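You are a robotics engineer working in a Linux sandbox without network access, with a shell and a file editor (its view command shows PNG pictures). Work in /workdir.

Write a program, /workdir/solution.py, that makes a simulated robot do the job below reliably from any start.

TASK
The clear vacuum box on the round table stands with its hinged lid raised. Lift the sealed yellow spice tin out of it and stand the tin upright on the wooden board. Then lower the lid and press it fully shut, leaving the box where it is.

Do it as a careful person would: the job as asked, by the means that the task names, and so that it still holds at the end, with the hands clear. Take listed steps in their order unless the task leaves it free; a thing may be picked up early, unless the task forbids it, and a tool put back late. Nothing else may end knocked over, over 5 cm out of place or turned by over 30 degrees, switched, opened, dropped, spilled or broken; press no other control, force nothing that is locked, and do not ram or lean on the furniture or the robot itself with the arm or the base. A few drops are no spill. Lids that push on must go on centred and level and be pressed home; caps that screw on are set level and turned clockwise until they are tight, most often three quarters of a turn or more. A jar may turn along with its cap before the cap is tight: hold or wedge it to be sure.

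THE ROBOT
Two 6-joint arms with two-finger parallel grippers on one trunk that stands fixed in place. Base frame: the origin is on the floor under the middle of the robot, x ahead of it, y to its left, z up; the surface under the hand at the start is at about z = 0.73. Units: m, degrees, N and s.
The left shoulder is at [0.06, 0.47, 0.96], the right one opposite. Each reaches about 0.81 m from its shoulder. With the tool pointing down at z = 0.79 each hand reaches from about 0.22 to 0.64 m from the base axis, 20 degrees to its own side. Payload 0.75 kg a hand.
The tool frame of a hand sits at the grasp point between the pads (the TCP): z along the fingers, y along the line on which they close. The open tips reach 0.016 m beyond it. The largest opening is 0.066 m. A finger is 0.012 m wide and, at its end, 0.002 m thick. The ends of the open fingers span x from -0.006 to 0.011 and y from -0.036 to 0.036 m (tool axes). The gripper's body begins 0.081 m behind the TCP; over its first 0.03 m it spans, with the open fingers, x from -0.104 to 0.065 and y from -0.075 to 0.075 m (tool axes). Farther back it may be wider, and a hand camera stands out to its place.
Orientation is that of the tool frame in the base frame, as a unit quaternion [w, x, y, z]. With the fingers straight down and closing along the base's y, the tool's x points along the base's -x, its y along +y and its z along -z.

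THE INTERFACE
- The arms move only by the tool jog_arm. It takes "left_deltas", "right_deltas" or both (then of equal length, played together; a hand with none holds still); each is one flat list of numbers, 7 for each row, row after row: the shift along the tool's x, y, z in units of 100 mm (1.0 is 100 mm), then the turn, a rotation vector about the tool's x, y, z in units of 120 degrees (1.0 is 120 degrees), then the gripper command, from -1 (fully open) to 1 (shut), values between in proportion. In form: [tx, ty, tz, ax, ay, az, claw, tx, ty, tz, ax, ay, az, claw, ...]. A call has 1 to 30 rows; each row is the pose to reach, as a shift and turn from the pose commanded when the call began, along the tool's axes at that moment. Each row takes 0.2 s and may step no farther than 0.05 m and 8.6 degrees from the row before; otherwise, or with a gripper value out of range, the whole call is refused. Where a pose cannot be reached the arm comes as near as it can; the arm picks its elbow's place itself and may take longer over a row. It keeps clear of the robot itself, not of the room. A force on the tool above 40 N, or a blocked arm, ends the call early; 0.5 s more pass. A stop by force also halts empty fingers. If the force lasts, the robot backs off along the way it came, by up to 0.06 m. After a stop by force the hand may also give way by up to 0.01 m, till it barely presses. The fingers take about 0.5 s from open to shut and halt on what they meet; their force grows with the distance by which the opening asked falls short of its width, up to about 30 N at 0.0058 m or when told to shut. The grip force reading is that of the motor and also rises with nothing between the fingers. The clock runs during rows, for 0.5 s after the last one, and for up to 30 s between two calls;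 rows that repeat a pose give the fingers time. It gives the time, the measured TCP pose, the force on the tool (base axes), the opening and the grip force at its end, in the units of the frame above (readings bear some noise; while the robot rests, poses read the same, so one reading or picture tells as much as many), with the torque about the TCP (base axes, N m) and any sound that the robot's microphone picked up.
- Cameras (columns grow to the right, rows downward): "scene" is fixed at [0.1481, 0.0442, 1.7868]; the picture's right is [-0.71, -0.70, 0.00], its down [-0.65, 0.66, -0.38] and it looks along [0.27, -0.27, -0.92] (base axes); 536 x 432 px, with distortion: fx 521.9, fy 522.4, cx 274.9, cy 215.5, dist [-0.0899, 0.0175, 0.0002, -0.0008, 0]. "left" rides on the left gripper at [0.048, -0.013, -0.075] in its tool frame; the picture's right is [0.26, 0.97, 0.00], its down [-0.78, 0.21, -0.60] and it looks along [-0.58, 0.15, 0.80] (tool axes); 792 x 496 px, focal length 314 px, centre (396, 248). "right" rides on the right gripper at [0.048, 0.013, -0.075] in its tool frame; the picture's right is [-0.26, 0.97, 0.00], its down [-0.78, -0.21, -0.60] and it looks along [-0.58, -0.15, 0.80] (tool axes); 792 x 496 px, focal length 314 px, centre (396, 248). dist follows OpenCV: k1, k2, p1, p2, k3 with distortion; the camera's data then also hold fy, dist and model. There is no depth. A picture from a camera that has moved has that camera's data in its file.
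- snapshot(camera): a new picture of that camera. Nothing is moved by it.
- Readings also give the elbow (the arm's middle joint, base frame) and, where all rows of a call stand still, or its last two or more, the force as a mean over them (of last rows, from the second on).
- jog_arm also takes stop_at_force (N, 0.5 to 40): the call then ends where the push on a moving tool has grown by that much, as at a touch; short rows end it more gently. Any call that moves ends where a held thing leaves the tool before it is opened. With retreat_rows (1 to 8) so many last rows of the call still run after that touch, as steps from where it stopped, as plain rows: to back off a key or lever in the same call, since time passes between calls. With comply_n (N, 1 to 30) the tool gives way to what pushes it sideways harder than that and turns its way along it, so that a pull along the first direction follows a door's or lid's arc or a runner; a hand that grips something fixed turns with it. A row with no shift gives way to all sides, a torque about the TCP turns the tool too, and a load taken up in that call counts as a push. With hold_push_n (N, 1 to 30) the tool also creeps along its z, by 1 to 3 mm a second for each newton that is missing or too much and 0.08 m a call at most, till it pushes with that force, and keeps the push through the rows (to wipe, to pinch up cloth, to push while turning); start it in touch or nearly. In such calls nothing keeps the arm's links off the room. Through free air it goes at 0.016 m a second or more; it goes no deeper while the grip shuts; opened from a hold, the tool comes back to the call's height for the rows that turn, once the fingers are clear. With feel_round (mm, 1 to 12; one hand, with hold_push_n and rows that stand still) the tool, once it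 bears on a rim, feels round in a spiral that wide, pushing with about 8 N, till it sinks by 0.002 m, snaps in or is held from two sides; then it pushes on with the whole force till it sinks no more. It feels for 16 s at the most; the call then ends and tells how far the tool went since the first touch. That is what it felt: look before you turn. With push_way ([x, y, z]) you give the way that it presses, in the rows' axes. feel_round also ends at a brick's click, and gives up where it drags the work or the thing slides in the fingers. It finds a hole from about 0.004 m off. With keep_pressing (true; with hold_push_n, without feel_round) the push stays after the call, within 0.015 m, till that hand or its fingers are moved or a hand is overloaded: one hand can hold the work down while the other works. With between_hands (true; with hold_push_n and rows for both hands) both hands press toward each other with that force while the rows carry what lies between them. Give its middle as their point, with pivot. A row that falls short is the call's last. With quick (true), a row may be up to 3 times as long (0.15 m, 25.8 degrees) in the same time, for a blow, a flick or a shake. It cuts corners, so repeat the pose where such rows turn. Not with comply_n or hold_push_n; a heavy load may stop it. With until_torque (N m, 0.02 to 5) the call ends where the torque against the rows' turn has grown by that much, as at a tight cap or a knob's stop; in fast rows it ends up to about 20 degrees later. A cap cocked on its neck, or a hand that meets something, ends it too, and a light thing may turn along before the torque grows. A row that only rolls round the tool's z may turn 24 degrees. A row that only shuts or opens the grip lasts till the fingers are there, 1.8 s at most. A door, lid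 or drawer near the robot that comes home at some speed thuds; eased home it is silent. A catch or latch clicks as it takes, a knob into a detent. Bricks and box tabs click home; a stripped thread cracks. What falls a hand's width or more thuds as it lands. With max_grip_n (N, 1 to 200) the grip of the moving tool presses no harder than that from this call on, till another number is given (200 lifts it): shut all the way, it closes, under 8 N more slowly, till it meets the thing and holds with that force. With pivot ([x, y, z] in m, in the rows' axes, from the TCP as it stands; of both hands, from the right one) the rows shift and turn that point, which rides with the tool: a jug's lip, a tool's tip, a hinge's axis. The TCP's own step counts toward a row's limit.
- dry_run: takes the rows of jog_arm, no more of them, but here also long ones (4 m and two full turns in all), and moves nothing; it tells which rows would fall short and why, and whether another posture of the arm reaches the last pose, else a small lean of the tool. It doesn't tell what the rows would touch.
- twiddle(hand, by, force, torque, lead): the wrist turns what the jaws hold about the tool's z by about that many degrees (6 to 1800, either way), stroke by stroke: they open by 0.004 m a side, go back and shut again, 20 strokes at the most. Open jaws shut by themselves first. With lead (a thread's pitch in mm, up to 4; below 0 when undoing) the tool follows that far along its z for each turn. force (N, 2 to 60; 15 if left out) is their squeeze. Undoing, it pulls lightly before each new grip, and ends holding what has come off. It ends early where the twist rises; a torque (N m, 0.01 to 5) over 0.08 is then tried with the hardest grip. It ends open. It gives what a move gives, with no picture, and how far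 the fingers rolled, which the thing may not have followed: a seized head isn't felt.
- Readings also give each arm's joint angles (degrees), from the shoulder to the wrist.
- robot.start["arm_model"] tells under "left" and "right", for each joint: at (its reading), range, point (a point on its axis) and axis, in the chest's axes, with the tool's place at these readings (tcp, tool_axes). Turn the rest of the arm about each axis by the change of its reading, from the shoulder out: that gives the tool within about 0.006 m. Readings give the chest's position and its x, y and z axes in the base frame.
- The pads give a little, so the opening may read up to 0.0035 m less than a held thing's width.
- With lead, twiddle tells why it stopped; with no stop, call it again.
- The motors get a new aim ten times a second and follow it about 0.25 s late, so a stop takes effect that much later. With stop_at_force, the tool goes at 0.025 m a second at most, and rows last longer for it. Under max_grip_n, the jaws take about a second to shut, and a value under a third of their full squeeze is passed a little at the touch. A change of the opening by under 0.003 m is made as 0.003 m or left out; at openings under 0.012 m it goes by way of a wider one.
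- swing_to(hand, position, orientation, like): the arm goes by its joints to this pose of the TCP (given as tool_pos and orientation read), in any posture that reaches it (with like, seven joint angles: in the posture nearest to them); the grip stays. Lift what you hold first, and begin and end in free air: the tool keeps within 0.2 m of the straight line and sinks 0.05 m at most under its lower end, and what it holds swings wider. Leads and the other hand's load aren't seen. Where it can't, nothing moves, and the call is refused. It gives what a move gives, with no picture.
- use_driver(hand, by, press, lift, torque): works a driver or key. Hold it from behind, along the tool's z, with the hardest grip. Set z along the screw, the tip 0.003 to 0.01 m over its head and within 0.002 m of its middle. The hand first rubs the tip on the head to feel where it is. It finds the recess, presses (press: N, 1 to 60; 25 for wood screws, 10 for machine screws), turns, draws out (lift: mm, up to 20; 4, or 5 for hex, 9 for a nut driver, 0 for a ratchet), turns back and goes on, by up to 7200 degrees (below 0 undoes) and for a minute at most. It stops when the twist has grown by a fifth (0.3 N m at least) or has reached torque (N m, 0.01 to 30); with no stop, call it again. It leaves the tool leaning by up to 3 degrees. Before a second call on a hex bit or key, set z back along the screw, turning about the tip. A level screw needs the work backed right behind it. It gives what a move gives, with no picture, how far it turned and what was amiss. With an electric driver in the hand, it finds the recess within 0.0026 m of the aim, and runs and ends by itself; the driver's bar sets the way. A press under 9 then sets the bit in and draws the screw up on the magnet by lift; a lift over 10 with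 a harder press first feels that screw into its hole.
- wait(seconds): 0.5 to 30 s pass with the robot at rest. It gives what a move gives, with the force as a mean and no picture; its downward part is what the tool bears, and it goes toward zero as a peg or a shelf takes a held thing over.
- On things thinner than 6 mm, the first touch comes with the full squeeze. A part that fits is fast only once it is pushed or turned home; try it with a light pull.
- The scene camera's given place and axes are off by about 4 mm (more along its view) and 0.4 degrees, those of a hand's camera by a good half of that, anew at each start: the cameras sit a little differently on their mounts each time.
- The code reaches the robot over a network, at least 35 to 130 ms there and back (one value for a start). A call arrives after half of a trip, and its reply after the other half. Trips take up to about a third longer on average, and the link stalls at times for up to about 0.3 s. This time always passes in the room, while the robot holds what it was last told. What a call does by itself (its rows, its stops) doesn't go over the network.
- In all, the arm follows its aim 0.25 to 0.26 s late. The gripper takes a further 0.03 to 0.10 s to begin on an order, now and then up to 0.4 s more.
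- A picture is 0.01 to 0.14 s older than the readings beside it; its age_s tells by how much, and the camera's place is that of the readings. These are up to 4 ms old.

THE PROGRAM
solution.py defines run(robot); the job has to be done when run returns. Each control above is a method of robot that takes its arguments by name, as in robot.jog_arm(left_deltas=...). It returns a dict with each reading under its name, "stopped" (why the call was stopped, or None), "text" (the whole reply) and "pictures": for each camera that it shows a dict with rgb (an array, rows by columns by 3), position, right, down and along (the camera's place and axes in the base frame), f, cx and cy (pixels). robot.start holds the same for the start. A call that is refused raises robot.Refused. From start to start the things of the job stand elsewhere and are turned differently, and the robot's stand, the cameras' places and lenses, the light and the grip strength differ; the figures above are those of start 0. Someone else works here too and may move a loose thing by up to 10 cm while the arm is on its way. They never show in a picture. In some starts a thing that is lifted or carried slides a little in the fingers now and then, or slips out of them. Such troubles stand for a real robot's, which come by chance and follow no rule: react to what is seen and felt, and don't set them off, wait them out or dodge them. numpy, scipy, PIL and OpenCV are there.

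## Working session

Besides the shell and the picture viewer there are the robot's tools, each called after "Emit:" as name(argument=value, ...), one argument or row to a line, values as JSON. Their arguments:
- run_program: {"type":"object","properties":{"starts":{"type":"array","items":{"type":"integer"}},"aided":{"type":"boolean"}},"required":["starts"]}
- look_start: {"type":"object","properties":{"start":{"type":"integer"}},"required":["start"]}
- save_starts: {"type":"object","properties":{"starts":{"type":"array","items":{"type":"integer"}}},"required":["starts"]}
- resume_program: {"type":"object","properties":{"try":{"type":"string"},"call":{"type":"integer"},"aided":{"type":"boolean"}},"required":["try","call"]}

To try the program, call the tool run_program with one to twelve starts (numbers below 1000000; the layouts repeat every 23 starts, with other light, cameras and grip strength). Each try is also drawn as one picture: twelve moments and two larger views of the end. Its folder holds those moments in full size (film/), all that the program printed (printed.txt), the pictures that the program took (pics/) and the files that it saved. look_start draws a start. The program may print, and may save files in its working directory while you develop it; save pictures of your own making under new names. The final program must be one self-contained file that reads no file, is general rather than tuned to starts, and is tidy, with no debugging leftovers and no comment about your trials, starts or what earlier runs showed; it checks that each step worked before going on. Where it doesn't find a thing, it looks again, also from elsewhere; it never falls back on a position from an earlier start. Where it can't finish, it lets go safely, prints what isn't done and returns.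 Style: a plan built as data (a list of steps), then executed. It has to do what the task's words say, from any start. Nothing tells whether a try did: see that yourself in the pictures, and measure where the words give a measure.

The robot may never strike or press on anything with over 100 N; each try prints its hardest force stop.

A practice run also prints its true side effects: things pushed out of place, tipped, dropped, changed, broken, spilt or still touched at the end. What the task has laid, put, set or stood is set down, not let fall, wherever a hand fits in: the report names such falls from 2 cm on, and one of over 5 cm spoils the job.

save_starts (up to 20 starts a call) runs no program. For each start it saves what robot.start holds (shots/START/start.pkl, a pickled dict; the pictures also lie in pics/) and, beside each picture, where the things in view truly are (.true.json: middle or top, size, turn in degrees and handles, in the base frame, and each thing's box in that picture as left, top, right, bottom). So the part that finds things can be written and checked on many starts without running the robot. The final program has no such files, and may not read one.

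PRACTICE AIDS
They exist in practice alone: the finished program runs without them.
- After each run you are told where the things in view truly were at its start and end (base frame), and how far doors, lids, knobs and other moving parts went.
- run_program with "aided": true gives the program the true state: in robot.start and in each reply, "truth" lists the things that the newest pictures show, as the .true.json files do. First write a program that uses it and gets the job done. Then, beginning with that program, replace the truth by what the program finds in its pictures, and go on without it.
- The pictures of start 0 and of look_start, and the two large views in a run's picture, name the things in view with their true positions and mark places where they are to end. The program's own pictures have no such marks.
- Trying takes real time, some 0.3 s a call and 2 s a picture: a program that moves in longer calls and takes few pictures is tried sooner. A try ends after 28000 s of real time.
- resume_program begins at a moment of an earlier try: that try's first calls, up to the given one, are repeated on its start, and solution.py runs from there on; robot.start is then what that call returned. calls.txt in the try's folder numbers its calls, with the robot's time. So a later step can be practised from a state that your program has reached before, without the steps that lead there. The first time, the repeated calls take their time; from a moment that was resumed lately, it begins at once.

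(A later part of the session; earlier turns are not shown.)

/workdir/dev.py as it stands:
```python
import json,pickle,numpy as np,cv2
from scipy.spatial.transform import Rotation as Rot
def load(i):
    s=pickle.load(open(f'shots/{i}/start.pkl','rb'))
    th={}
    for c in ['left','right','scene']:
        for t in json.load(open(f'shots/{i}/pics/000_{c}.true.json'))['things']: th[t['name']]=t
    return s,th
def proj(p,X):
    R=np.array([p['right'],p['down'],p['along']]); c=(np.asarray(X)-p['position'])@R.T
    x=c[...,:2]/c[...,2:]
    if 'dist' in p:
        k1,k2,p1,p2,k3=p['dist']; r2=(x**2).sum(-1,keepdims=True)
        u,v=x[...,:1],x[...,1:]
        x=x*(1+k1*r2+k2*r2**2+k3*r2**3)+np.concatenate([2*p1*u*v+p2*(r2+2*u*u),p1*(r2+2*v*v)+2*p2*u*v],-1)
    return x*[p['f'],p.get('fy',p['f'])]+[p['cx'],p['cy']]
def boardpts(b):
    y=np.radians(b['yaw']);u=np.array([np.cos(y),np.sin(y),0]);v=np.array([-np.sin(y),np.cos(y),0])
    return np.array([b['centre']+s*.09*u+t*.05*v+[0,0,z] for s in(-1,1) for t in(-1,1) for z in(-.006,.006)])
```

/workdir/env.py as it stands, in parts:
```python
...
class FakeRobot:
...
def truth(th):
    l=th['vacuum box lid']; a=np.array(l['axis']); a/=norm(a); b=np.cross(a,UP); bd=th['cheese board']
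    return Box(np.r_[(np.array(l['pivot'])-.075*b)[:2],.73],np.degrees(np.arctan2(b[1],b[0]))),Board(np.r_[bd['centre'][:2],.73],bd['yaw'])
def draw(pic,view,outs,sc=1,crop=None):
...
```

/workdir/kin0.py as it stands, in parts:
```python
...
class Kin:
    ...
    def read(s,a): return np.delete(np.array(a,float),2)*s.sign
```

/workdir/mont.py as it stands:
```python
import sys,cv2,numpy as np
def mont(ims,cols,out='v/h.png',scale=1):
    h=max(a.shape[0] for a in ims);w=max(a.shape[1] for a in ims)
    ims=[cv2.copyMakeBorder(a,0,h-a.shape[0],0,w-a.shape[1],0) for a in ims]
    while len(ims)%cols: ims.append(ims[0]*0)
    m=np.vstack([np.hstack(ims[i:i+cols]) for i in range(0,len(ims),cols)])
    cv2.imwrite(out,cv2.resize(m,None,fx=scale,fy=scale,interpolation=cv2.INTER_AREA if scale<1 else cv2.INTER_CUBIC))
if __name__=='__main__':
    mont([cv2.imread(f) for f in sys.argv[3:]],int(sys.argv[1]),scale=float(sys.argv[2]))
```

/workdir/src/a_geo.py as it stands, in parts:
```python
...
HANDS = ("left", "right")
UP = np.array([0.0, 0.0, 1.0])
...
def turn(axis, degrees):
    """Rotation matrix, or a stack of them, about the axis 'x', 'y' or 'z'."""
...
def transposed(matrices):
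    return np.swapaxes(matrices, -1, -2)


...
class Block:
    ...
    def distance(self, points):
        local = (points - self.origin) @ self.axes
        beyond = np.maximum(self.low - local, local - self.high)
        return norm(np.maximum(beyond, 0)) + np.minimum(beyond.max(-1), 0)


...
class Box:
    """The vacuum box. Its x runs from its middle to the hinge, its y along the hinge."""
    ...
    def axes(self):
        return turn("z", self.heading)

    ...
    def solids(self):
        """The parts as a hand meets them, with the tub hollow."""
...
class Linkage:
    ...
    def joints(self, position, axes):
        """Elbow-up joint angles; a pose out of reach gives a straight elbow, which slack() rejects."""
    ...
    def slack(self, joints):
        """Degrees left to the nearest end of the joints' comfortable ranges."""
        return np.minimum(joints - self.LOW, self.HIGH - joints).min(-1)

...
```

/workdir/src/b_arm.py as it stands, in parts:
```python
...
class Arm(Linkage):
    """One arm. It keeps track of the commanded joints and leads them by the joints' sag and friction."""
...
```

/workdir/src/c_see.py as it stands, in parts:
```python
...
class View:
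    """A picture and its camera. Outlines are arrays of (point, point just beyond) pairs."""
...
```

View /workdir/v/h.png

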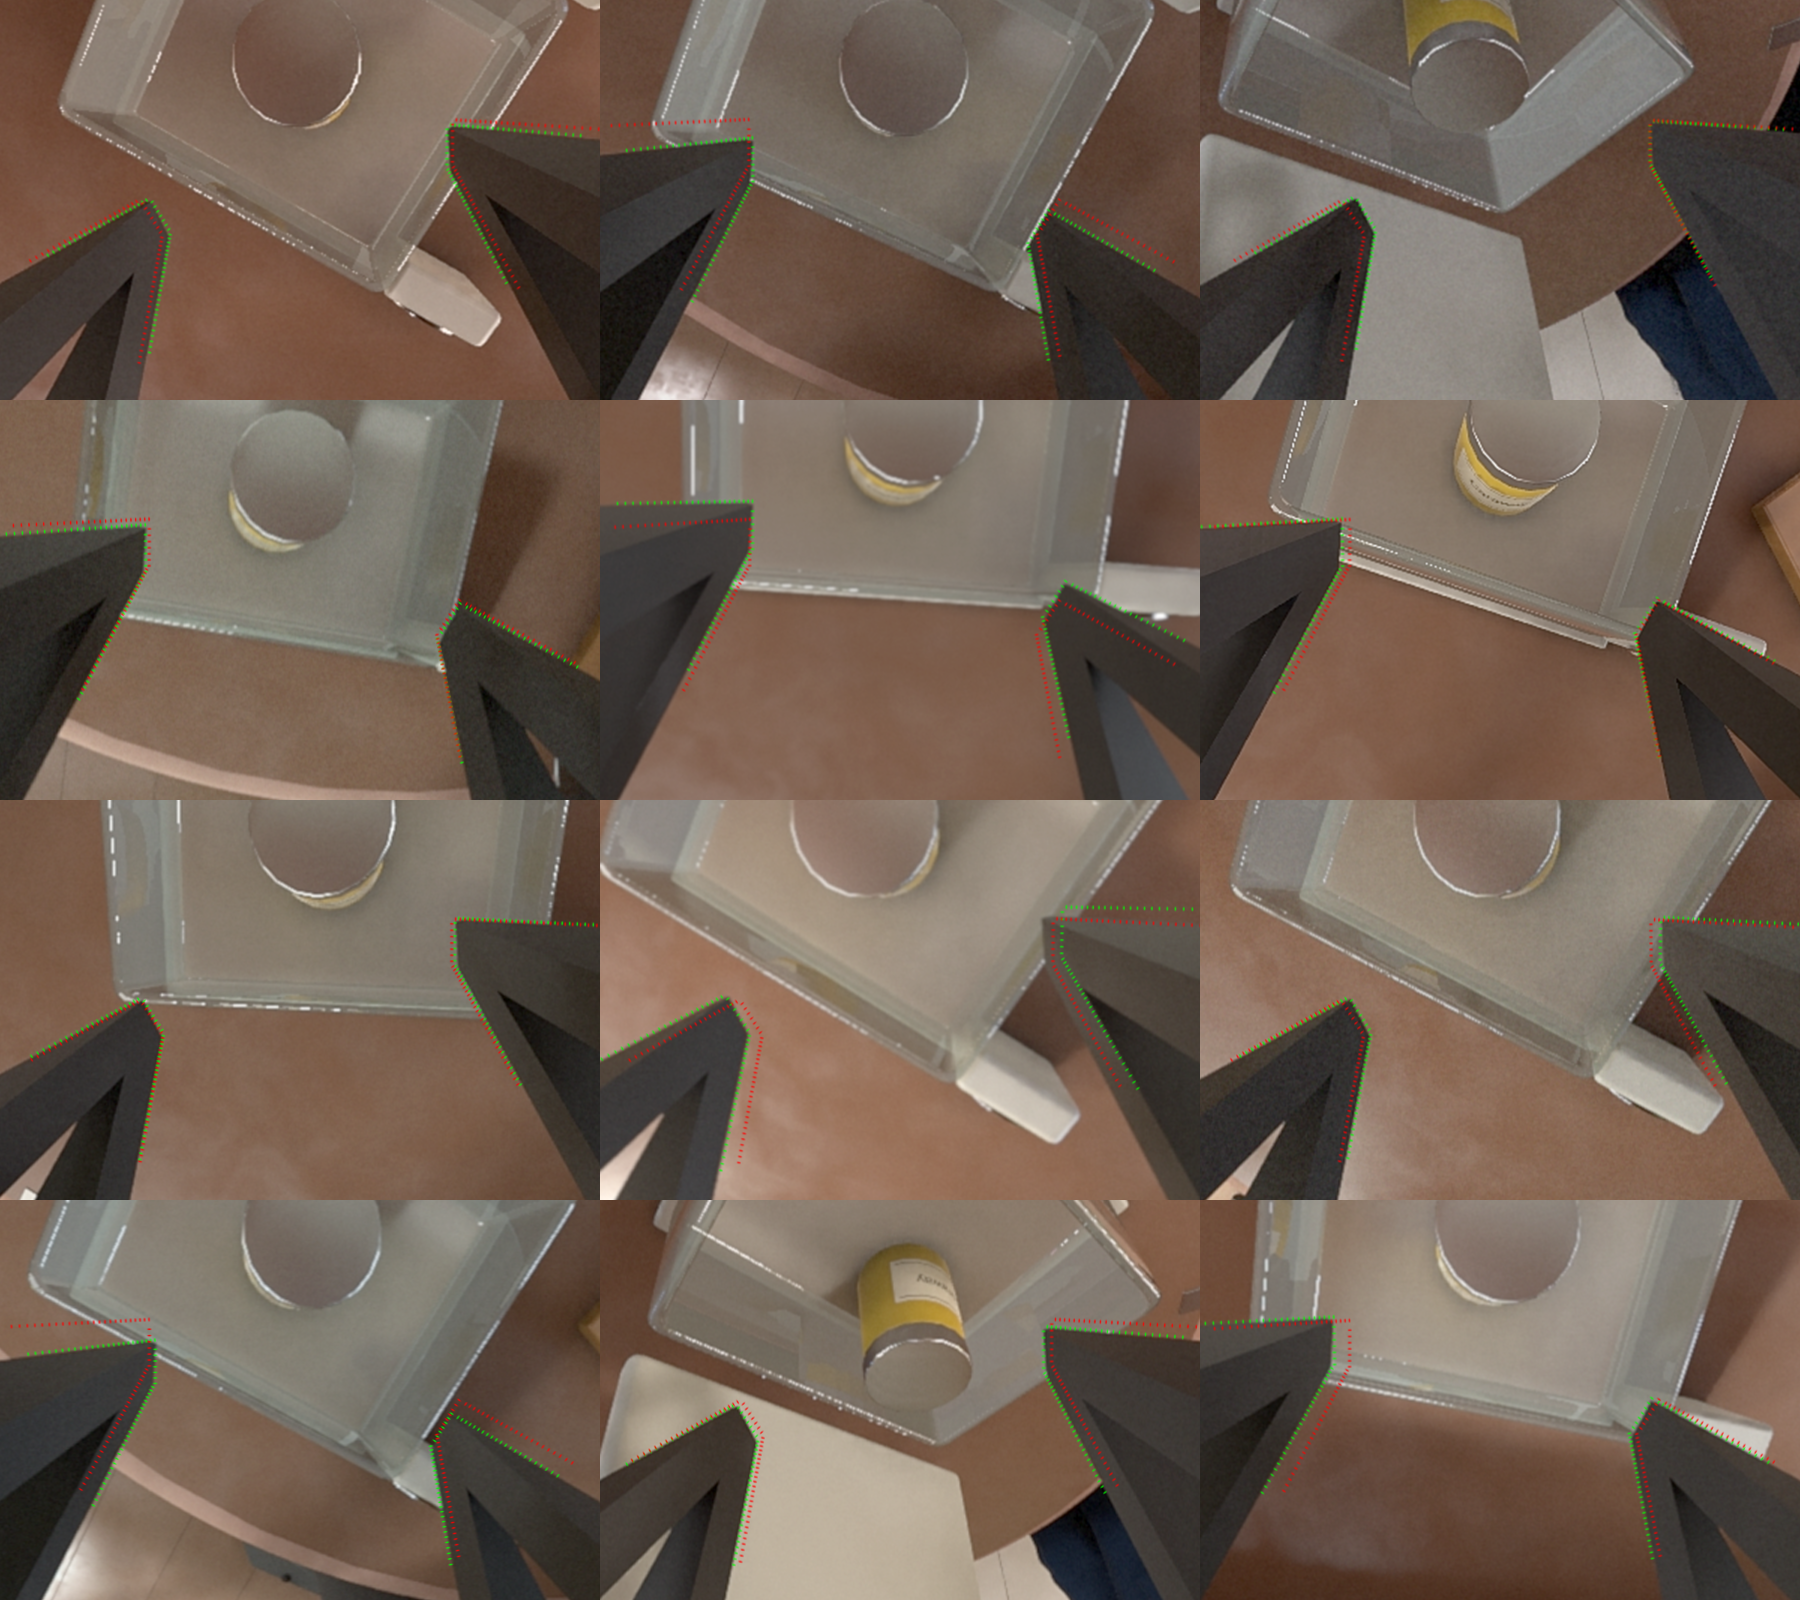

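```bash
cd /workdir && cat > t14.py <<'E'
exec(open('env.py').read())
def hand_spheres(opening):
    gap = opening / 2
    one_side = [(x, gap + y, z, r) for z, y, r, xs in (
        (0.014, 0.001, 0.002, (0.001, 0.007)), (0.007, 0.003, 0.003, (0.0, 0.008)), (-0.001, 0.005, 0.004, (-0.001, 0.009)),
        (-0.011, 0.008, 0.005, (-0.005, 0.011)), (-0.024, 0.011, 0.008, (-0.009, 0.012)), (-0.044, 0.015, 0.012, (-0.016, 0.016)), (-0.063, 0.017, 0.013, (-0.009, 0.009))) for x in xs]
    one_side+=[(0.009, 0.063, -0.085, 0.015), (-0.009, 0.063, -0.085, 0.015),
        (0.009, 0.025, -0.085, 0.015), (-0.009, 0.025, -0.085, 0.015),
        (0.052, 0.013, -0.078, 0.012), (0.030, 0.013, -0.083, 0.008),
        (-0.097, 0.013, -0.105, 0.011), (-0.105, 0.013, -0.116, 0.011), (-0.073, 0.012, -0.122, 0.014)]
    spheres = [(x, side * y, z, r) for x, y, z, r in one_side for side in (1, -1)]
    return np.array(spheres + [(-0.012, 0, -0.115, 0.032), (0, 0, -0.16, 0.042), (0, 0, -0.2, 0.042)])
sp=hand_spheres(.066)
# clearance tables in the box frame, once
B=Box(np.zeros(3),0); S=B.solids(); blocks=[S[k] for k in S if k not in('pump','key','base')]
head,tilt,roll,lean=[x.ravel() for x in np.meshgrid(np.arange(0,360,6.),np.arange(-10,56,5.),[0,180],[-24,-16,-8,0,8,16,24],indexing='ij')]
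H=turn('z',head)@turn('x',lean)@turn('y',180-tilt)@turn('z',roll)
loc=sp[:,:3]@transposed(H)
def clr(P):
    pts=(P[:,None]+loc).astype(np.float32); return np.min([(b.distance(pts)-sp[:,3]).min(-1) for b in blocks],0)
T={}
for a in (-.05,-.04,-.028,.028,.04,.05):
  for b in (-.034,-.02,0,.02,.03):
    for depth in (.012,.022):
        tip=np.array([b,a,.076-depth]); P=tip-.011*H[:,:,2]
        T[a,b,depth]=(P,clr(P))
pickle.dump((head,tilt,roll,lean,H,T),open('v/T.pkl','wb'))
E
time python3 t14.py
cat > t15.py <<'E'
exec(open('env.py').read())
head,tilt,roll,lean,H,T=pickle.load(open('v/T.pkl','rb'))
R={}
for i in range(23):
    s,th=load(i); B,D=truth(th); arms=[Arm(FakeRobot(s),h) for h in HANDS]
    for k,(P,c) in T.items():
        ok=c>0; A=B.axes@H[ok]; W=B.foot+P[ok]@B.axes.T; cc=np.full(len(c),-.001)
        reach=np.max([np.min([a.slack(a.joints(x,A)) for x in (W,W-.04*A[...,2],W+.09*UP)],0) for a in arms],0)>0
        cc[ok]=np.where(reach,c[ok],-.001)
        R[i,k]=[cc[np.abs(lean)<=L].max() for L in (0,8,16,24)]
for depth in (.022,.012):
  for j,L in enumerate((0,8,16,24)):
    print('depth',depth,'lean',L,' (median mm / share>3mm); rows b, cols a')
    for b in (.03,.02,0,-.02,-.034):
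        print(f'{b:6}',' '.join(f"{np.median([R[i,(a,b,depth)][j] for i in range(23)])*1000:5.0f}/{np.mean([R[i,(a,b,depth)][j]>.003 for i in range(23)]):.2f}" for a in (-.05,-.04,-.028,.028,.04,.05)))
E
time python3 t15.py
```

```text
depth 0.022 lean 0  (median mm / share>3mm); rows b, cols a
  0.03     3/0.57     5/0.83    11/0.87    11/1.00     5/1.00     3/0.83
  0.02     4/0.57    10/0.83    13/0.87    13/1.00    10/1.00     4/0.83
     0     5/0.57     9/0.65    13/1.00    13/1.00     9/0.91     5/0.61
 -0.02     1/0.00     5/0.52    10/0.87     7/0.87     2/0.43    -1/0.00
-0.034    -1/0.00    -1/0.00     7/0.70     6/0.61    -1/0.00    -1/0.00
depth 0.022 lean 8  (median mm / share>3mm); rows b, cols a
  0.03     3/0.57     6/0.83    14/0.87    14/1.00     6/1.00     3/0.83
  0.02     4/0.57    10/0.87    17/1.00    17/1.00    10/1.00     4/0.87
     0     6/0.83    10/1.00    17/1.00    17/1.00    10/1.00     6/0.83
 -0.02     2/0.00     5/0.74    12/1.00    12/0.87     5/0.74     1/0.00
-0.034    -1/0.00     1/0.39    10/0.74    10/0.74     2/0.35    -1/0.00
depth 0.022 lean 16  (median mm / share>3mm); rows b, cols a
  0.03     4/0.61     7/0.96    16/1.00    16/1.00     7/1.00     4/0.91
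  0.02     4/0.83    10/1.00    17/1.00    17/1.00    10/1.00     4/0.87
     0     7/0.83    10/1.00    18/1.00    18/1.00    10/1.00     6/0.83
 -0.02     3/0.43     8/0.87    16/1.00    16/1.00     9/1.00     4/0.65
-0.034    -1/0.00     4/0.61    10/0.74    13/0.87     4/0.70    -1/0.00
depth 0.022 lean 24  (median mm / share>3mm); rows b, cols a
  0.03     4/0.61     7/1.00    16/1.00    16/1.00     8/1.00     4/0.91
  0.02     6/0.87    10/1.00    17/1.00    18/1.00    11/1.00     6/0.87
     0     7/0.83    10/1.00    18/1.00    18/1.00    10/1.00     6/0.83
 -0.02     4/0.52    10/0.87    18/1.00    18/1.00    11/1.00     5/0.78
-0.034     0/0.00     7/0.83    13/0.74    16/0.96     7/0.96     1/0.00
depth 0.012 lean 0  (median mm / share>3mm); rows b, cols a
  0.03     4/0.57     9/0.87    13/1.00    13/1.00     9/1.00     4/0.87
  0.02     6/0.61    11/0.87    15/1.00    15/1.00    11/1.00     6/0.87
     0     8/0.70    12/1.00    17/1.00    17/1.00    12/1.00     8/0.96
 -0.02     6/0.78     8/1.00    13/1.00    12/0.91     6/0.87     3/0.52
-0.034    -1/0.00     3/0.52    11/0.91    10/0.87     2/0.39    -1/0.00
depth 0.012 lean 8  (median mm / share>3mm); rows b, cols a
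  0.03     5/0.61     9/1.00    14/1.00    14/1.00     9/1.00     5/0.91
  0.02     7/0.70    11/1.00    17/1.00    17/1.00    11/1.00     7/0.96
     0     9/1.00    12/1.00    18/1.00    18/1.00    12/1.00     9/0.96
 -0.02     6/0.83     9/1.00    15/1.00    15/1.00     9/1.00     5/0.83
-0.034    -1/0.00     4/0.87    13/1.00    13/0.91     4/0.87    -1/0.00
depth 0.012 lean 16  (median mm / share>3mm); rows b, cols a
  0.03     5/0.74     9/1.00    17/1.00    17/1.00     9/1.00     5/0.96
  0.02     7/1.00    11/1.00    18/1.00    18/1.00    11/1.00     7/0.96
     0     9/1.00    13/1.00    21/1.00    21/1.00    12/1.00     9/0.96
 -0.02     6/0.83    11/1.00    18/1.00    18/1.00    11/1.00     8/0.87
-0.034     0/0.00     6/0.87    14/1.00    15/1.00     6/1.00     0/0.00
depth 0.012 lean 24  (median mm / share>3mm); rows b, cols a
  0.03     5/1.00    10/1.00    18/1.00    18/1.00    10/1.00     5/1.00
  0.02     8/1.00    11/1.00    18/1.00    18/1.00    12/1.00     8/1.00
     0     9/1.00    13/1.00    21/1.00    21/1.00    12/1.00     9/0.96
 -0.02     7/0.83    13/1.00    20/1.00    20/1.00    14/1.00     8/1.00
-0.034     4/0.57     8/0.87    17/1.00    17/1.00     8/1.00     4/0.87
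real	0m23.366s
user	0m21.239s
sys	0m1.908s

real	0m3.108s
user	0m3.153s
sys	0m0.074s
```

```bash
cd /workdir && cat > t16.py <<'E'
exec(open('env.py').read())
ims=[]
for r in sorted(glob.glob('runs/00[78]*')):
    d=pickle.load(open(r+'/data.pkl','rb'))[0]; p=d['pic']; v=View(p); B=Box(**d['box'])
    ims.append(draw(p,v,[],4,(B.foot+.06*UP,500)))
full=pickle.load(open('runs/008_start22/data.pkl','rb'))[0]['pic']['rgb'][...,::-1]
mont(ims,3); cv2.imwrite('v/full.png',cv2.resize(full,None,fx=2,fy=2,interpolation=cv2.INTER_CUBIC))
E
python3 t16.py
```

```text
(no output)
```

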